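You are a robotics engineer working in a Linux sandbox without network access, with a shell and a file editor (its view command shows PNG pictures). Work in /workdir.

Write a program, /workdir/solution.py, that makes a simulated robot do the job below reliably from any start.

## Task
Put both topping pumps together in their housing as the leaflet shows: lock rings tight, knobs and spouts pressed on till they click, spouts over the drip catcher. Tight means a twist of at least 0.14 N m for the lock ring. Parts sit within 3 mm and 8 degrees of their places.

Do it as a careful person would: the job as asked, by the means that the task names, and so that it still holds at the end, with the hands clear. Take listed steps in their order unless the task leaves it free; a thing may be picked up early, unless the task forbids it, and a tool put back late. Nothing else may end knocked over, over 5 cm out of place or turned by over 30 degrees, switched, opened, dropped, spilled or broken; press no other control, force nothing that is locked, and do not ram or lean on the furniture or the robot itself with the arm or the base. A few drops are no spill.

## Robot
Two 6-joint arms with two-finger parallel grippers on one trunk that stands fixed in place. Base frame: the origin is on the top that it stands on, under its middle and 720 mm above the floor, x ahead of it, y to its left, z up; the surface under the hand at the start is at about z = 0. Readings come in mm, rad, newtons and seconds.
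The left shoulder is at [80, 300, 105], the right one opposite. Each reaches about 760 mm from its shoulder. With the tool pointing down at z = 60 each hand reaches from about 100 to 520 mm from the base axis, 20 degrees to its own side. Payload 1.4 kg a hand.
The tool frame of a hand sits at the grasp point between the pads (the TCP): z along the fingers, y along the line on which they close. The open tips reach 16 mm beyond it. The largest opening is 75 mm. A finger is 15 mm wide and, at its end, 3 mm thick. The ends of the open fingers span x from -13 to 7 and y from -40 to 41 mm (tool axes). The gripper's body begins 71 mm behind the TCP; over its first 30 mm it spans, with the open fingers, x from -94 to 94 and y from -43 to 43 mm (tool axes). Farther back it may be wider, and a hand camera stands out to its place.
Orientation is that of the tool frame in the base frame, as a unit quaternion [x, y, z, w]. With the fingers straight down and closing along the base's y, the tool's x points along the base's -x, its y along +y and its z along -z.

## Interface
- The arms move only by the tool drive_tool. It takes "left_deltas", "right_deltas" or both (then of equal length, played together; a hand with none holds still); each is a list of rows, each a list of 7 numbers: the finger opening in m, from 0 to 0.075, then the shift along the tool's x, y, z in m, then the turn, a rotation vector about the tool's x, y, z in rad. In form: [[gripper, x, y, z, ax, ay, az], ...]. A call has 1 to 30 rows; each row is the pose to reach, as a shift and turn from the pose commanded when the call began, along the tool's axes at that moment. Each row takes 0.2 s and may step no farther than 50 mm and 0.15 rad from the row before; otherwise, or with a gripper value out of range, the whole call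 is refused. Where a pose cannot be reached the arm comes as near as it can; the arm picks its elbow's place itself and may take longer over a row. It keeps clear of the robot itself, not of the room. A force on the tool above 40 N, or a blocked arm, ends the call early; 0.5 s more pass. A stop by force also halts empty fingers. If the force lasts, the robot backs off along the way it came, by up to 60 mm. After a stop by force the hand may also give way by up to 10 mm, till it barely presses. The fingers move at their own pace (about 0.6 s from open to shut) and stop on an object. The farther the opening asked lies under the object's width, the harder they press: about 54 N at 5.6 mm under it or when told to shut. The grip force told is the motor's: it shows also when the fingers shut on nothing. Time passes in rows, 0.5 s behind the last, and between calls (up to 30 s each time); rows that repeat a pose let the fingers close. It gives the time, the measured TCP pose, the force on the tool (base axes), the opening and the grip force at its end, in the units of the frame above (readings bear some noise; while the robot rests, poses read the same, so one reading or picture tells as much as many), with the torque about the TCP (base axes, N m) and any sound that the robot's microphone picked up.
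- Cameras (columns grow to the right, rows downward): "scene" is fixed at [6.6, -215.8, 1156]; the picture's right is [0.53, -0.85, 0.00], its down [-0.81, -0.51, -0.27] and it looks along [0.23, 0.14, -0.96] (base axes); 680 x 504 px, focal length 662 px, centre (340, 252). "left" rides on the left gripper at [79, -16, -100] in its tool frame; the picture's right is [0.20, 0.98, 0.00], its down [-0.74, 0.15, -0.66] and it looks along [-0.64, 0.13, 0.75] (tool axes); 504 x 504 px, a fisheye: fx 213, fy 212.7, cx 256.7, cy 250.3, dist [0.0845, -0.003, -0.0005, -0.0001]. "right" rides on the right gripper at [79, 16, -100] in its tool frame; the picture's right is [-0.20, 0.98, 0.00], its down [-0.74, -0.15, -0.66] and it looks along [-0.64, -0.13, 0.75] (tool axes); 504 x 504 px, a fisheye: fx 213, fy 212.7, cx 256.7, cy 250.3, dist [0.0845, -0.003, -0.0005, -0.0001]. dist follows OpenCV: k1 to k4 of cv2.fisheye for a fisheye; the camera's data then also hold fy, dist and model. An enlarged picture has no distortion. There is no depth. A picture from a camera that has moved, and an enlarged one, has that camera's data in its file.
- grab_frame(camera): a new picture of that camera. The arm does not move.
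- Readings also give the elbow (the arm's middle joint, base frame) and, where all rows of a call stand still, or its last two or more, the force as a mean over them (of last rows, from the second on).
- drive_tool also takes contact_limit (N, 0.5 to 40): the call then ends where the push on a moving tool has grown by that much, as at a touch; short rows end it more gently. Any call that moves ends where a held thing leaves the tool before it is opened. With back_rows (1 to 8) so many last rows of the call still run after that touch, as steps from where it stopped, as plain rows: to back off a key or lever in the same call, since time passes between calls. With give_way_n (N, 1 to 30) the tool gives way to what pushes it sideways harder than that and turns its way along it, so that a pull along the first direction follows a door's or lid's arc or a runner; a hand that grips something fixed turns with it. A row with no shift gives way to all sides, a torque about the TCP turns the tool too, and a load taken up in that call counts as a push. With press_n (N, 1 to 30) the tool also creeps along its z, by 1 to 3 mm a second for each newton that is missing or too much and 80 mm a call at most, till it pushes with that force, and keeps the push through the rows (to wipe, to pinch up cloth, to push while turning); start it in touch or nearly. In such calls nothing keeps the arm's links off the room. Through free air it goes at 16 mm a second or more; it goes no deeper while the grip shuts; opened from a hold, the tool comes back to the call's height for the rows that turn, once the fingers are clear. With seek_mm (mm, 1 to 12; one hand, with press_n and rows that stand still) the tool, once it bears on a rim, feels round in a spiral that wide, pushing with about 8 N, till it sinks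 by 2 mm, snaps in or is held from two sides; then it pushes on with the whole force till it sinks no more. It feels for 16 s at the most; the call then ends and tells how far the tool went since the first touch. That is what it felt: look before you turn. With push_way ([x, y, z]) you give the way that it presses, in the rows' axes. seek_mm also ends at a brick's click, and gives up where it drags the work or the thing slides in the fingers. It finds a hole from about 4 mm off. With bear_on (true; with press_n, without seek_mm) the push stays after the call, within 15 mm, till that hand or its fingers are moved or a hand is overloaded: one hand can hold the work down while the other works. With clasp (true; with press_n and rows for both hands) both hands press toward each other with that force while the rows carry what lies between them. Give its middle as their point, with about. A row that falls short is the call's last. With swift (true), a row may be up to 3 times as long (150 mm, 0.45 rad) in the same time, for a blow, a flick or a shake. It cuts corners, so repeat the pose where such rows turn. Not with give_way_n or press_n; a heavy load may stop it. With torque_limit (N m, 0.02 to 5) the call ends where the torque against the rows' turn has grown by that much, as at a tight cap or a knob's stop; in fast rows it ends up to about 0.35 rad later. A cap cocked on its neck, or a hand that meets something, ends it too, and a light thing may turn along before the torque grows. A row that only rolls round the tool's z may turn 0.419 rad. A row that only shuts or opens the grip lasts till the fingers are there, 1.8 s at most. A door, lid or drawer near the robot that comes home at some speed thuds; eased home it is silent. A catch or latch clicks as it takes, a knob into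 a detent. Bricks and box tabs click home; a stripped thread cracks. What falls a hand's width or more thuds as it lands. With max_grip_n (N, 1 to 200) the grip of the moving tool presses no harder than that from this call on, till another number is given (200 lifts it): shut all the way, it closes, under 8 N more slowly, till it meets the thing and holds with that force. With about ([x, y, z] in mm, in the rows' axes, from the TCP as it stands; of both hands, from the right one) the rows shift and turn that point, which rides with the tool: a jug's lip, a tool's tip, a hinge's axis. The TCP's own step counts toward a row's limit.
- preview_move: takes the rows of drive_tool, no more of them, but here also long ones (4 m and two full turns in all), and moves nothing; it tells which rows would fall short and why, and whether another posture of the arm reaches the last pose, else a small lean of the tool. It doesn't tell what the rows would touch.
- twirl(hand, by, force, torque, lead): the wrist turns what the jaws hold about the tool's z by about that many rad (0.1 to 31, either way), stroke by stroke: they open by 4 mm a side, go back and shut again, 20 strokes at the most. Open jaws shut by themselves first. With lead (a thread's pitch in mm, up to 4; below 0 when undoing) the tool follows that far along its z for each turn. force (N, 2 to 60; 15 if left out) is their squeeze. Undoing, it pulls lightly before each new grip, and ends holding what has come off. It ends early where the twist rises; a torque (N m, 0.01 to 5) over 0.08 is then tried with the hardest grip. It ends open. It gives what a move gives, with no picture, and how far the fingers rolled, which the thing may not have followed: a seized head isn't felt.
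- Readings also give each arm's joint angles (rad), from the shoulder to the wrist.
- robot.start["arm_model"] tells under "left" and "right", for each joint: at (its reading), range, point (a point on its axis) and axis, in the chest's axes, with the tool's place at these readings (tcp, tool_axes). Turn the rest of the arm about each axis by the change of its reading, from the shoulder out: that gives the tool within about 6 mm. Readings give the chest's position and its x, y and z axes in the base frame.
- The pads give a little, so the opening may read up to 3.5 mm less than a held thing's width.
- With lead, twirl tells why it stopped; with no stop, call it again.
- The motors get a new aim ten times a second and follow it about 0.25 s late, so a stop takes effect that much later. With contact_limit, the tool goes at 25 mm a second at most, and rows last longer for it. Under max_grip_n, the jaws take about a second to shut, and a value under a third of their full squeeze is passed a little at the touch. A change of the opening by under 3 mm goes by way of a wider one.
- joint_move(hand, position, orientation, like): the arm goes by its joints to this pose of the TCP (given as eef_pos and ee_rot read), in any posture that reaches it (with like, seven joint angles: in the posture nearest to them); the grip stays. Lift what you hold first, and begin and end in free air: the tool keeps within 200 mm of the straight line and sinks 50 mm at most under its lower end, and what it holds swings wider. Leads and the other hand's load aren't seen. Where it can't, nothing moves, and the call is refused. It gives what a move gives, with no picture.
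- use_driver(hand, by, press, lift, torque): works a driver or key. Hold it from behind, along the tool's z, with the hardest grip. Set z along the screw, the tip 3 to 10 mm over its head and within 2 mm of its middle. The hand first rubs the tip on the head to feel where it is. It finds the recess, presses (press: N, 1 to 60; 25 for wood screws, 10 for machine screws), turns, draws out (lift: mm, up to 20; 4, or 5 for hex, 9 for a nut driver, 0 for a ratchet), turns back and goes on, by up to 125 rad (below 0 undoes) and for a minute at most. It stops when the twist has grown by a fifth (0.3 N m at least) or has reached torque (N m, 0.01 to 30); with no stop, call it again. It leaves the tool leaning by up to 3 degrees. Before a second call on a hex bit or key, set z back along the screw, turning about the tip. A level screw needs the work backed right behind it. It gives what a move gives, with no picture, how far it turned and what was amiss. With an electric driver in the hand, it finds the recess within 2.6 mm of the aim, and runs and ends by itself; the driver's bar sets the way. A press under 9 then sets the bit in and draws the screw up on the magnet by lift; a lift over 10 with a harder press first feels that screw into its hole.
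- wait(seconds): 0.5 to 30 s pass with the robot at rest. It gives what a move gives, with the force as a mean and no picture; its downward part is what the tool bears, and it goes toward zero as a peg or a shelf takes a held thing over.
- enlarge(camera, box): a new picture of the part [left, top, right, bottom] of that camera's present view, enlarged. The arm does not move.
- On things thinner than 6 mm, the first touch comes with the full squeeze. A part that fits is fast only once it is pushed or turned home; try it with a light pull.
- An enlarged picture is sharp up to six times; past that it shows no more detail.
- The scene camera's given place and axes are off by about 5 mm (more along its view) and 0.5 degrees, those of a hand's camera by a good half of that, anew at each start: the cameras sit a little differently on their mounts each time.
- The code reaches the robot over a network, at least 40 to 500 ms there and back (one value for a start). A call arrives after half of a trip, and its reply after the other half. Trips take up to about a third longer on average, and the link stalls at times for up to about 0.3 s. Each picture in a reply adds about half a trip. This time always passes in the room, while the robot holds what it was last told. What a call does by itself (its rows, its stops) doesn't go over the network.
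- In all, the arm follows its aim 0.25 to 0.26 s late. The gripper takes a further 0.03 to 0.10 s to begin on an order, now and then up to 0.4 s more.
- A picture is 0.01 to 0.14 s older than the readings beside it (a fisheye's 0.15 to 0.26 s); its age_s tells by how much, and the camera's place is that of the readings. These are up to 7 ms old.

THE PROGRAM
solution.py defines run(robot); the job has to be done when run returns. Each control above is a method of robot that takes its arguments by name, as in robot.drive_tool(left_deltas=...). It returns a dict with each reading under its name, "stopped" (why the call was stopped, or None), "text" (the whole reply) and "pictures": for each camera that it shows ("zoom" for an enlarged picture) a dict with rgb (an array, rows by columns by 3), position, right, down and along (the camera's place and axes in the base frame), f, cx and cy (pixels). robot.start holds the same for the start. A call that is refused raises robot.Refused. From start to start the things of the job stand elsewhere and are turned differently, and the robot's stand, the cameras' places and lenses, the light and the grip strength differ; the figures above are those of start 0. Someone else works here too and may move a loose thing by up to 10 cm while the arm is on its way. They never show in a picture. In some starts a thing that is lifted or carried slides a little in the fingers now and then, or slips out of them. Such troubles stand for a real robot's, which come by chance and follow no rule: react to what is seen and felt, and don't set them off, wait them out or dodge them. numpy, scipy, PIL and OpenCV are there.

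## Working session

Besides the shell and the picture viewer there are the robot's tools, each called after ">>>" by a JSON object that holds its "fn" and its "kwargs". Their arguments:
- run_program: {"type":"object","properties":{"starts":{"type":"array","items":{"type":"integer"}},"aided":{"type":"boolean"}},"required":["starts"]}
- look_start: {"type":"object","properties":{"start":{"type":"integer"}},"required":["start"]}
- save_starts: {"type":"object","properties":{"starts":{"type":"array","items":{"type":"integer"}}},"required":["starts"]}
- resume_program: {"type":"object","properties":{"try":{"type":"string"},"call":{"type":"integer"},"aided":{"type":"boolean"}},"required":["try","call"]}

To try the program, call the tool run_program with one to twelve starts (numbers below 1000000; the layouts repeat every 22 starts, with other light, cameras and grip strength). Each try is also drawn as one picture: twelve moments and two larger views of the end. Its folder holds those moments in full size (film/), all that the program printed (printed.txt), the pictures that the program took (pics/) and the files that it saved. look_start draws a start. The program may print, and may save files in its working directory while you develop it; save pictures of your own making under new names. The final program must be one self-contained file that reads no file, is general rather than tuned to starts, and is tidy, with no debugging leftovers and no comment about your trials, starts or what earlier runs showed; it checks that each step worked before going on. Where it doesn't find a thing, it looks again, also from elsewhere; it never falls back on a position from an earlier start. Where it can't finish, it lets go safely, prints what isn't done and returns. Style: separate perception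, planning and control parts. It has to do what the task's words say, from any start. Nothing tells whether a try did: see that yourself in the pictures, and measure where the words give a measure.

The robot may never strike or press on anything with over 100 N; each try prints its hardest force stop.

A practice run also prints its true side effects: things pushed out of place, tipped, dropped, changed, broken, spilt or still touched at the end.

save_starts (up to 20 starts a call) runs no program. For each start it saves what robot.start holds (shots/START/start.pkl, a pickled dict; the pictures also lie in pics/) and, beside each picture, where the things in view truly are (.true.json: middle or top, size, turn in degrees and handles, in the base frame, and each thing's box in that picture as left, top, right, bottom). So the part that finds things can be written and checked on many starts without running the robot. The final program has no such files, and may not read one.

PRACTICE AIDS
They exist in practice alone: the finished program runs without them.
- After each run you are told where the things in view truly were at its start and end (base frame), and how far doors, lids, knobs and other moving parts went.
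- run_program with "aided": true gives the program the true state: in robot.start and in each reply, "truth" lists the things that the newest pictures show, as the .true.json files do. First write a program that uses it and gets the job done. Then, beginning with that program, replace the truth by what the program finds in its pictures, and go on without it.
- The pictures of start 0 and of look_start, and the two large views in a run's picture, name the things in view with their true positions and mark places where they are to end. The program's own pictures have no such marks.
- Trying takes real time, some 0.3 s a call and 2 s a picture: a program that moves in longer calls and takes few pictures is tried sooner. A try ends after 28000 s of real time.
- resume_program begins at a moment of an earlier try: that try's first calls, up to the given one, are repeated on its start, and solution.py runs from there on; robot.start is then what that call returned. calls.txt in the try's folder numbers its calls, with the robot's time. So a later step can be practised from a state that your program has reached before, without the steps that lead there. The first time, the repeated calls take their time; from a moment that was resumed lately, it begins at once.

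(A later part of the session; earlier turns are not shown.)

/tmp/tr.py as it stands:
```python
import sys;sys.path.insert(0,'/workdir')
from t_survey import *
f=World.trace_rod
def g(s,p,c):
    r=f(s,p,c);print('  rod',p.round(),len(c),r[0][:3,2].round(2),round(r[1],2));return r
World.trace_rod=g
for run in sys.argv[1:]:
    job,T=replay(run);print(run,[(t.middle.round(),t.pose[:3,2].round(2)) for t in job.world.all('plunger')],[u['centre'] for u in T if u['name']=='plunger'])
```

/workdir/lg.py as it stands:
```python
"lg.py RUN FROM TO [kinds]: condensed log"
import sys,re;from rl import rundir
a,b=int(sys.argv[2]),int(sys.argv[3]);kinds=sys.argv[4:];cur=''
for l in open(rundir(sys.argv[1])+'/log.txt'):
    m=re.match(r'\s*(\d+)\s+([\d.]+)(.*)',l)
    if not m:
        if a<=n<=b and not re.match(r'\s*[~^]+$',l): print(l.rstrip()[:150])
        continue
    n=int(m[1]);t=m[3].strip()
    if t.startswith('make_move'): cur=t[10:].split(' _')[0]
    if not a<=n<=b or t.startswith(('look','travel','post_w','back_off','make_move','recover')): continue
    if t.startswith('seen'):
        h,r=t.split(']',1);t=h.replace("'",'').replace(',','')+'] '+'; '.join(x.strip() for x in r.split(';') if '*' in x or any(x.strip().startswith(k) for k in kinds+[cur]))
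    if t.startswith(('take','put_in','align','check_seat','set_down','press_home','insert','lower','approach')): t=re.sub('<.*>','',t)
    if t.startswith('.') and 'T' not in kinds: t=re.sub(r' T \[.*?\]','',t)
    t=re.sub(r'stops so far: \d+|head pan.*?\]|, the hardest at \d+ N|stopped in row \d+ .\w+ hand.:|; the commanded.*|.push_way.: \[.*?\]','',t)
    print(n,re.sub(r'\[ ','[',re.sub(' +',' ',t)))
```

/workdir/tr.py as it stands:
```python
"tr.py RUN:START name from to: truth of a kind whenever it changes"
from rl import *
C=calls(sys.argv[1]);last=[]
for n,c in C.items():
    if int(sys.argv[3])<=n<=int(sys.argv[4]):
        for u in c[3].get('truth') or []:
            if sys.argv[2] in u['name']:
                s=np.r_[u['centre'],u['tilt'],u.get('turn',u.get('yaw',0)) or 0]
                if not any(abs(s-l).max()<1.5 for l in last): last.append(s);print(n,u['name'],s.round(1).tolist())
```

```bash
cd /workdir; python3 lg.py 036:327 330 352 ring | cut -c1-260; python3 tr.py 036:327 "lock ring" 0 400 | tail; python3 rl.py 036:327 338 339 344 | tail -1; cat src/2_planning.py | sed -n 1,330p
```

```text
330 . r 1 {'press_n': 5, 'seek_mm': 5, } [438.4 -180. 146.1] F [-0.3 -0.3 7.1] w 45.8 the right tool went since the first touch: [-0.1, -1.1, 0.3] | 
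331 . r 30 {'contact_limit': 0.5} [440.5 -179.8 148. ] F [-0.6 -0.7 -0.1] w 45.8 the force on the tool changed by as much as was asked
331 -> lower 10.050130998336385
331 let_go ring
332 . r 2 [440. -179.9 147.8] F [-0.5 -0.4 -0.3] w 45.8 
333 . r 1 [438.5 -180.6 146.8] F [-2. -0.6 -1.2] w 73.9 
334 . r 6 [412.6 -197.1 188.1] F [-0.6 0. -0.4] w 73.9 
336 seen [s28 r28] ring [-2.5 -2.5 0.5] 0/0; catcher [-1. -4.4 -1.5] 0/0
336 check_seat ring 1 _
336 check_seat body 1 _
336 plan <ring right from [53. -463. 9.] to [347. -177. 134.] w46.0 g[-3.4 0. 18.4] gz[0.3 0. -0.9] tilt 20/20> 0.1s
337 . l 23 [411.2 -41.6 154.7] F [-1. -0.8 -0.2] w 75.3 
337 take 
337 approach 
338 . r 25 [60.2 -423.5 70. ] F [0.5 -0.3 0.8] w 73.9 
339 seen [r7] ring [0.1 -3.6 -0.2] 0/0; catcher [-2.3 -4.2 -1.5] 0/0
339 SETBACK the ring doesn't lie as planned
340 . r 6 [67.5 -406.9 120.3] F [0.9 0.2 -0.4] w 73.9 
340 plan _ 0.7s
340 inspect [74.9 -371.3 8.8]
341 . r 18 [38.7 -461.2 85.3] F [-0.1 -0.7 0.3] w 73.9 
345 seen [s7 l14 r10 r28] catcher [-2.3 -4.2 -1.6] 0/0
345 SETBACK no grasp was found
345 plan _ 0.7s
345 inspect [75.1 -368.9 9.3]
346 . r 11 [97.2 -457.8 117.4] F [0.2 -0.8 -0.9] w 73.9 
350 seen [s8 l14 r3 r38] catcher [-1.5 -4.3 -1.5] 0/0
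350 SETBACK no grasp was found
350 plan _ 0.7s
350 inspect [73.6 -369.2 9.9]
351 . r 8 [161.9 -426.5 70.1] F [0.3 0.2 0.9] w 73.9 
324 lock ring [437.0, -171.0, 156.0, 0.0, -146.0]
328 lock ring [438.0, -171.0, 149.0, 1.0, -146.0]
330 lock ring [439.0, -173.0, 149.0, 2.0, -147.0]
331 lock ring [440.0, -172.0, 151.0, 2.0, -147.0]
333 lock ring [435.0, -172.0, 143.0, 0.0, -146.0]
338 lock ring [54.0, -368.0, 9.0, 0.0, -128.0]
382 lock ring [435.0, -172.0, 142.0, 0.0, 88.0]
387 lock ring [435.0, -173.0, 141.0, 0.0, -39.0]
392 lock ring [435.0, -173.0, 140.0, 0.0, -166.0]
397 lock ring [435.0, -173.0, 139.0, 0.0, 67.0]
# ======================================================================================================
# PLANNING
# ======================================================================================================

# The arm as balls (x, y, z, radius). Those far from the fingertips are swollen, as their place is less sure.
FINGER = np.array([(x, y, z, r) for z, y, r, xs in [
    (14, 1.5, 2.5, (-4.5, 4.5)), (6, 2, 3, (-12, -4, 4.5)), (-3, 2.7, 4, (-19, -8, 4)), (-13, 4, 6, (-27, -12, 3)),
    (-25, 6, 8.5, (-36, -17, 1)), (-38, 9, 12, (-49, -25, -1)), (-54, 12, 16, (-60, -32, -4)), (-58, 12, 16, (-85,))]
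    for x in xs])
PALM = np.array([(x, y, -78, 19) for x in (-82, -56, -31, -6) for y in (-31, 0, 31)] + [(-82, 0, -98, 23)]
                + [(-44, 0, z, 36) for z in (-110, -140, -170)])
CAMERA = np.array([(86, 17, -108, 26), (55, 13, -113, 18), (28, 10, -116, 18), (2, 7, -119, 18)])
LIMBS = {3: np.array([(-45, 0, 74, 39), (-80, 0, 74, 41), (-45, 0, 30, 42), (0, 0, 0, 46)]),
         2: np.array([(-60, 0, z, 42) for z in (200, 160, 120, 80)] + [(-55, 0, 25, 58), (0, 0, 0, 60)]),
         1: np.array([(0, 0, z, 44) for z in (205, 160, 115)] + [(0, 0, 65, 52)])}
LIMB_BALLS = sum(len(balls) for balls in LIMBS.values())
# The stand and the arms' feet, with the berth that the robot insists on.
STAND = np.array([post(53, 0, 35), post(48, 35, 105), post(28, 105, 250, x=-12), post(44, 250, 700, x=-35)]
                 + [block(14, 106, y - 113, y + 113, 0, 60, 40) for y in (-300, 300)])
SHOULDERS = np.array([post(57, 55, 160, 65, y) for y in (-300, 300)])
FOOT_PLATES = np.array([block(25, 95, y - 100, y + 100, -100, 100) for y in (-300, 300)])
POINTING_DOWN = turn(Y, PI)
STAND_OFF = 55.0   # the hand comes and leaves along its fingers for this far
BRUSH = 1.5        # the fingertips may brush what is under them
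RING_WIDTH = 47.0
ARC_STEP = PI / 24
# Ever wider searches for a path: how many postures, how far flung, the berth, and how fast that grows from the ends.
PATH_SEARCHES = ((60, 0.25, 25, 0.25), (150, 0.5, 20, 0.15), (300, 0.9, 14, 0.06))


def opening_for(width):
    return np.minimum(width + 11, FULL_OPENING)


def moved_balls(pose, balls):
    centres = carry(pose, balls[..., :3])
    return np.concatenate([centres, np.broadcast_to(balls[..., 3:], centres.shape[:-1] + (1,))], -1)


def finger_balls(opening):
    finger = FINGER + np.multiply.outer(opening, [[0, 0.5, 0, 0]])
    return np.concatenate([finger, finger * [1, -1, 1, 1]], -2)


def least_gap(balls, others):
    apart = np.sqrt(abs((balls[..., None, :3] ** 2).sum(-1) + (others[..., None, :, :3] ** 2).sum(-1)
                        - 2 * balls[..., :3] @ np.swapaxes(others[..., :3], -1, -2)))
    return (apart - balls[..., 3:] - others[..., None, :, 3]).min((-1, -2))


def swept_balls(hand, tool, openings, ways):
    """The hand at some openings, and at some distances on its way to a tool pose."""
    balls = np.vstack([*finger_balls(np.array(openings)), PALM, CAMERA * [1, MIRROR[hand], 1, 1]])
    return moved_balls(tool @ shift(z=-np.array(ways)), balls).reshape(-1, 4)


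@cache
def outline_balls(kind):
    """Small balls on a thing's outline, to keep it clear while it is carried."""
    rims = SHAPES[kind].hull.reshape(-1, 2, 16, 3)
    rims = np.concatenate(np.linspace(rims, np.roll(rims, 1, 2), 30), 2)
    points, kept = np.vstack([rims[:, 1], *np.linspace(rims[:, 0], rims[:, 1], 9)]).reshape(-1, 3), []
    while len(points):
        kept.append(points[0])
        points = points[norm(points - points[0], axis=1) > 7 + SHAPES[kind].radius / 20]
    return np.c_[kept, np.full(len(kept), 2.0)]


def likeness(poses, others, distance):
    """About how many of the other poses each pose resembles."""
    return sum(np.exp(-((to_step(inv(other) @ poses) / np.repeat([distance, 0.4], 3)) ** 2).sum(1))
               for other in others if len(poses))


def shortest_way(lengths, clear, checks):
    """The nodes on a short way from node 0 to node 1, or None. An edge is checked only when a best way uses it."""
    parents, queue = {}, [(0.0, 0.0, 0, 0)]
    while queue and checks and 1 not in parents:
        _, so_far, node, parent = heapq.heappop(queue)
        if node in parents:
            continue
        checks -= 1
        if node == 0 or clear(parent, node):
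            parents[node] = parent
            for after in set(range(len(lengths))) - set(parents):
                way = so_far + lengths[node, after]
                heapq.heappush(queue, (way + 1.5 * lengths[after, 1] - 9 * (after == 1), way, after, node))
    if 1 not in parents:
        return None
    order = [1]
    while order[0]:
        order.insert(0, parents[order[0]])
    return order


class Space:
    """The room that one arm has: among the things, the robot's stand and the other arm."""
    FAR = 40.0

    def __init__(self, world, hand, other_postures=(), without=(), daring=0.0):
        self.hand, self.model, self.daring = hand, world.cameras[hand], daring
        self.bodies = [(np.eye(4), shrunk(STAND[i:j], daring)) for i, j in ((0, 4), (4, 5), (5, 6))]
        self.bodies += [(np.eye(4), solid[None]) for solid in SHOULDERS]
        self.bodies += [(inv(thing.pose), thing.shape.solids) for thing in world.things
                        if not thing.hand and thing not in without]
        for joints in other_postures:
            load = next((thing for thing in world.things if thing.hand == OTHER[hand]), None)
            balls = Space(world, OTHER[hand]).balls(joints, FULL_OPENING, load)
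            self.bodies.append((np.eye(4), np.array([post(r + 5, z - r - 5, z + r + 5, x, y) for x, y, z, r in balls
                                                     if not 2.5 < r < 16])))

    def balls(self, joints, opening, load=None):
        links = self.model.links(joints)
        groups = [finger_balls(opening), CAMERA * [1, MIRROR[self.hand], 1, 1], PALM]
        if load is not None:
            groups.insert(0, moved_balls(load.in_hand, outline_balls(load.kind)))
        return np.concatenate([moved_balls(links[-1], balls) for balls in groups]
                              + [moved_balls(links[i], balls) for i, balls in LIMBS.items()], -2)

    def gaps(self, balls):
        """For each ball the gap to the nearest obstacle but the table, up to FAR."""
        flat = balls.reshape(-1, 4)
        gap = np.full(len(flat), self.FAR)
        for to_body, solids in self.bodies:
            low, high = (solids[:, :3] - solids[:, 3:6]).min(0), (solids[:, :3] + solids[:, 3:6]).max(0)
            points = to_body[:3, :3] @ flat[:, :3].T + to_body[:3, 3:]
            near = np.flatnonzero(np.maximum(low[:, None] - points, points - high[:, None]).max(0) < flat[:, 3] + gap)
            gap[near] = np.minimum(gap[near], solid_distance(points.T[near], solids) - flat[near, 3])
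        return gap.reshape(balls.shape[:-1])

    def clearances(self, joints, opening, load=None):
        """For each row of joint angles the least gap at the fingertips and the load, and that of all the rest."""
        balls = self.balls(joints, opening, load)
        small = balls[:, :-2, 3] < 5
        balls[:, :-2, Z] += BRUSH * small
        gap = np.minimum(self.gaps(balls[:, :-2]), balls[:, :-2, Z] - balls[:, :-2, 3])
        from_itself = least_gap(balls[:, :-LIMB_BALLS], balls[:, -8:]) + 5
        return np.where(small, gap, self.FAR).min(1), np.minimum(np.where(small, self.FAR, gap).min(1), from_itself)

    def clearance(self, joints, opening, load=None):
        return np.minimum(*self.clearances(joints, opening, load))

    def roomiest_opening(self, tool, width):
        """The opening with which the fingers, on their way to a tool pose, keep farthest from everything."""
        openings = opening_for(width + np.arange(0, 17, 4))
        tools = tool @ shift(z=-np.arange(0, STAND_OFF, 12))
        balls = moved_balls(tools[:, None], finger_balls(openings))
        gaps = np.minimum(self.gaps(balls), balls[..., Z] - balls[..., 3] + 2)
        return float(openings[np.argmin(np.exp(-gaps / 2).sum((0, 2)) - 1e-6 * openings)])

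    def rate(self, stages, openings):
        """The cost of each candidate, inf where it fails. Each stage holds one tool pose for each candidate."""
        strain, solutions = np.zeros(len(openings)), []
        for tools in stages:
            alive = np.flatnonzero(np.isfinite(strain))
            joints = np.zeros((len(strain), 6))
            joints[alive] = found = self.model.solve(tools[alive])
            room = np.nan_to_num(np.minimum(found[:, 2] - 0.45, 1.3 - abs(found[:, 4]))) / 2
            room = np.minimum(room, joint_room(self.hand, found))
            solutions.append(joints)
            room[abs(joints - solutions[0])[alive].max(1) > 1.2] = 0
            strain[alive] = np.maximum(strain[alive], np.where(room > 0.04, 3 * np.exp(-room.clip(0) / 0.08), np.inf))
        gaps = np.full((2, len(strain)), self.FAR)
        for joints in solutions:
            alive = np.flatnonzero(np.isfinite(strain) & (gaps.min(0) > -self.daring))
            if len(alive):
                gaps[:, alive] = np.minimum(gaps[:, alive], self.clearances(joints[alive], openings[alive]))
        crowding = [2, 4] @ np.exp(-gaps.clip(-10) / [[1.5], [3.5]])
        return np.where(gaps.min(0) > -self.daring, strain + crowding, np.inf)

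    def access(self, poses, grasps, rise, stand_off, shunned):
        """For each grasp the cost of reaching a part at the best of some poses that look alike, and that pose."""
        tools = (poses @ grasps["pose"][:, None]).reshape(-1, 4, 4)
        tips = carry(tools, finger_balls(grasps["width"].repeat(len(poses)))[:, [0, 1, len(FINGER), len(FINGER) + 1], :3])
        hopeful = (tools[:, Z, Z] < 0.2) & (tips[..., Z].min(1) > 2.5 - BRUSH)
        hopeful[hopeful] = joint_room(self.hand, solve_joints(self.hand, tools[hopeful])) > -0.08
        cost = np.full(len(tools), np.inf)
        tools, openings = tools[hopeful], opening_for(grasps["width"]).repeat(len(poses))[hopeful]
        stages = [tools, shift(z=rise) @ tools, tools @ shift(z=-stand_off), tools @ shift(z=-stand_off / 2),
                  shift(z=rise / 2) @ tools]
        low_camera = (1 - tools[:, Z, :3] @ (CAMERA[0, :3] * [1, 0, 1]) / 75).clip(0)
        cost[hopeful] = self.rate(stages, openings) + 0.8 * (PI - lean(tools)) ** 2 + 1.5 * low_camera
        cost[hopeful] += 10 * likeness(tools, shunned, 15) + 2 * abs(tools[:, Z, Y]).clip(0, 0.35)
        cost = cost.reshape(len(grasps), len(poses))
        return cost.min(1), cost.argmin(1)

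    def path(self, start, goal, opening, load, random):
        """Joint angles to pass from start to goal, or None. What an end seems to reach into counts as that much smaller."""
        balls = self.balls(np.array([start, goal]), opening, load)[:, :-2].reshape(-1, 4)
        depths = [(balls[:, 3] - solid_distance(carry(to_body, balls[:, :3]), solids)).max() for to_body, solids in self.bodies]
        self.bodies = [(to_body, shrunk(solids, max(0, depth + 1))) for (to_body, solids), depth in zip(self.bodies, depths)]
        if (path := self.open_path(start, goal, opening, load, random, PATH_SEARCHES[:2])) is None:
            leaving, entering = [self.escape(end, opening, load, random) for end in (start, goal)]
            if (path := self.open_path(leaving[-1], entering[-1], opening, load, random, PATH_SEARCHES)) is not None:
                return self.eased(np.vstack([*leaving, *path[1:-1], *entering[::-1]]), opening, load, random)
        return path

    def eased(self, path, opening, load, random):
        """The path drawn taut, and away from what is nearest to it."""
        for i in np.tile(np.arange(1, len(path) - 1), 8):
            steps = random.normal(size=(12, 6)) * np.outer(np.linspace(0, 1, 12), np.repeat([4, 0.02], 3))
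            tries = self.model.solve(nudged(self.model.links(path[i])[-1], steps))
            tries = tries[joint_room(self.hand, tries) > min(0.05, joint_room(self.hand, path[i])) - 0.005]
            tries = np.vstack([tries, path[i - 1:i + 2].mean(0)])
            legs = np.array([tries, (tries + path[i - 1]) / 2, (tries + path[i + 1]) / 2])
            gaps = self.clearance(legs.reshape(-1, 6), opening, load).reshape(3, -1)
            path[i] = tries[np.argmin(np.exp(-gaps / 4).sum(0) + 2 * norm(legs - tries, axis=2).clip(0, 0.2).sum(0))]
        return path

    def escape(self, joints, opening, load, random):
        """Postures that lead out of a tight spot in small steps, each toward more room."""
        chains, least = np.array([[joints]]), self.clearance(joints[None], opening, load)[0] - 1.5
        while len(chains[0]) < 16 and self.clearance(chains[0, -1:], opening, load)[0] < 25:
            parents = chains[random.integers(len(chains), size=250)]
            steps = unit(random.normal(size=(len(parents), 6))) * np.repeat([18, 0.08], 3)
            ends = self.model.solve(nudged(self.model.links(parents[:, -1])[-1], steps))
            good = joint_room(self.hand, ends) > min(0.05, joint_room(self.hand, joints))
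            good[good] = self.clearance(ends[good], opening, load) > least
            if not good.any():
                break
            balls = self.balls(ends[good], opening, load)[:, :-2]
            crowding = np.exp(-np.minimum(self.gaps(balls), balls[..., Z] - balls[..., 3]) / 10).sum(1)
            gone = norm(balls - self.balls(joints, opening, load)[:-2], axis=2).mean(1)
            chains = np.concatenate([parents, ends[:, None]], 1)[good][np.argsort(np.log(crowding) - gone / 150)[:12]]
        return chains[0]

    def open_path(self, start, goal, opening, load, random, searches):
        """A path of a few straight legs, by a wide berth if there is one; or None."""
        ends = np.array([start, goal])
        end_gaps, tools = self.clearance(ends, opening, load), self.model.links(ends)[-1]
        retreats = [shift(z=up) @ tools @ shift(z=-back)
                    for up, back in ((0, 40), (40, 0), (30, 30), (0, 90), (90, 0), (70, 70))]

        def clear(i, j):
            reach = self.balls(np.linspace(nodes[i], nodes[j], 5), opening, load)
            length = norm(np.diff(reach, axis=0), axis=-1).sum(0).max()
            t = np.linspace(0, 1, int(length / 14) + 3)
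            needed = np.full(len(t), berth)
            for node, way in ((i, t), (j, 1 - t)):
                if node < 2:
                    needed = np.minimum(needed, min(end_gaps[node] - 1.5, 0.8 * end_gaps[node]) + flare * length * way)
            return (self.clearance(nodes[i] + np.outer(t, nodes[j] - nodes[i]), opening, load) > needed).all()

        for count, spread, berth, flare in searches:
            t = random.uniform(-0.3, 1.3, (count, 1)).clip(0, 1)
            vias = start + t * (goal - start) + random.normal(0, spread, (count, 6)) * random.random((count, 1))
            vias[:, 1] -= random.uniform(0, 2 * spread, count)
            sidesteps = [shift(*way) @ tools for way in random.uniform([-110, -110, 0], [110, 110, 60], (count // 12, 3))]
            vias = np.vstack([self.model.solve(np.vstack(retreats + sidesteps)), vias])
            vias = vias.clip(*(JOINT_RANGE[self.hand] + [[0.06], [-0.06]]))
            vias = vias[self.at_ease(vias) & (abs(solve_joints(self.hand, tool_pose(self.hand, vias)) - vias).max(1) < 1e-3)]
            nodes = np.vstack([ends, vias[self.clearance(vias, opening, load) > berth]])
            order = shortest_way(norm((nodes[:, None] - nodes) * [1.3, 1.3, 1.1, 1, 1, 1], axis=-1) + 0.15, clear, 2 * count)
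            if order:
                return nodes[order]
        return None

    def at_ease(self, joints):
        return (joint_room(self.hand, joints) > 0.05) & (joints[:, 2] > 0.5) & (abs(joints[:, 4]) < 1.2)

    def viewpoints(self, point, distances, random, count=8000):
        """Joint angles from which the hand's camera sees a point past the fingers, and the camera's places."""
        ways = (turn(Z, random.uniform(-PI, PI, count)) @ turn(Y, PI - np.arccos(random.uniform(0.2, 1, count)))
                @ turn(Z, random.uniform(-PI, PI, count)))
        cameras = (shift(*point) @ ways @ shift(z=-random.uniform(*distances, count))
                   @ turn(Y, random.uniform(-0.5, 0.5, count)) @ turn(X, -random.uniform(0.3, 0.65, count)))
        cameras = cameras[self.at_ease(solve_joints(self.hand, cameras @ inv(self.model.mount)))][:400]
        joints = self.model.solve(cameras @ inv(self.model.mount))
        good = self.at_ease(joints)
        good[good] = self.clearance(joints[good], FULL_OPENING) > 28
        return joints[good], cameras[good, :3, 3]

    def sight(self, cameras, point):
        """For each camera's place, how free its line of sight to the point is: the least gap, as an angle."""
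        ways = np.arange(30, 400, 12)
        spots = point + unit(cameras - point)[:, None] * ways[:, None]
        return (self.gaps(np.concatenate([spots, 0 * spots[..., :1]], -1)) / ways.clip(0, 130)).min(1)


@dataclass
class Handling:
    """How a kind of part is gripped."""
    grips: list      # each: poses in the part (the fingers close along y and may tilt about it), width, cost
    backs: tuple     # how far the TCP may stay behind such a point
    squeeze: float   # N
    weight: float    # N
    holder: tuple = None   # where it stands on the right board for a new grip, and how deep
    topples: bool = False  # it can't be stood on the table
    slender: bool = False  # it can slide far in the fingers without that being felt
    exit: float = STAND_OFF / 2   # how far the fingers must be able to draw back at its place


def round_about(point, count):
    return shift(*point) @ turn(Z, np.arange(count) * 2 * PI / count)


ACROSS = turn(Z, PI / 2)
KNOB = Handling([(shift(z=18), 36, 0), (shift(z=5), 18, 0.5)], (0, 4, 8, 11), 50, 0.2)
HANDLING = {
    "housing": Handling([(round_about((x, y, 77), 2), 10, 0) for x in (-40, 0, 40) for y in (-28.9, 94)]
                        + [(round_about((x, 33, 77), 2) @ ACROSS, 18, 1) for x in (-91, 91)], (0,), 50, 0.0),
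    "jar": Handling([(shift(0, y, 86) @ ACROSS, 58, abs(y) / 40) for y in (-30, 0, 30)]
                    + [(round_about((28, y, 88), 2) @ ACROSS, 2.2, 1.5 + abs(y) / 40) for y in (-25, 0, 25)]
                    + [(round_about((0, 54, 88), 2), 2.2, 2.5)], (0,), 50, 0.8),
    "body": Handling([(round_about((0, 0, 104), 16), 33.5, 0)]
                     + [(round_about((0, y, 89), 2) @ ACROSS, 62, 1.5) for y in (-45, -14, 20)]
                     + [(round_about((0, 0, z), 8), 33.5, 1) for z in (20, 62)],
                     (1, 6), 50, 2.0, holder=(-48, 91, 8, 22), topples=True),
    "ball": Handling([(shift(z=8), 16, 0)], (9, 10.5, 12, 13.3), 20, 0.15),
    "spring": Handling([(shift(z=z), 23.5, (58 - z) / 30) for z in (58, 45)], (0, 7, 11), 20, 0.1, slender=True),
    "plunger": Handling([(shift(z=z), 10, (70 - z) / 30) for z in (70, 55, 30)] + [(shift(z=6), 25, 1.5)],
                        (0, 9, 11.5, 13.5), 35, 0.4, slender=True),
    "ring": Handling([(shift(z=9), 46, 0)], (4, 7, 10, 13), 35, 0.2),
    "brown knob": KNOB,
    "red knob": KNOB,
    "spout": Handling([(round_about((0, 0, 22.5), 24), 17, 0), (round_about((0, 0, 34), 12), 12, 0.5)]
                      + [(shift(0, -18, 48.3) @ turn(Y, roll) @ round_about((0, 0, 0), 2) @ ACROSS, 12, 0.3 + 2.5 * roll ** 2)
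                         for roll in (0, 0.25, -0.25, 0.5, -0.5, 0.8, -0.8, 1.6, -1.6)]
                      + [(shift(0, -44, 48.3) @ turn(Y, roll) @ round_about((0, 0, 0), 2) @ ACROSS, 12, 7)
                         for roll in (1.6, -1.6)],
                      (2, 9, 11, 12.5), 54, 0.5, holder=(88, -48, 10, 10)),
    "catcher": Handling([(shift(x, y, 12) @ ACROSS, 39, abs(x) / 70) for x in range(-72, 73, 18) for y in (-13, -6, 0, 6, 13)]
                        + [(shift(x, 0, 12), 52, abs(x) / 70) for x in (-78, -40, 0, 40, 78)],
                        (8, 11), 50, 1.0, exit=15),
}
GRASP = np.dtype([("pose", float, (4, 4)), ("width", float), ("cost", float)])


@cache
def grasps_for(kind):
```

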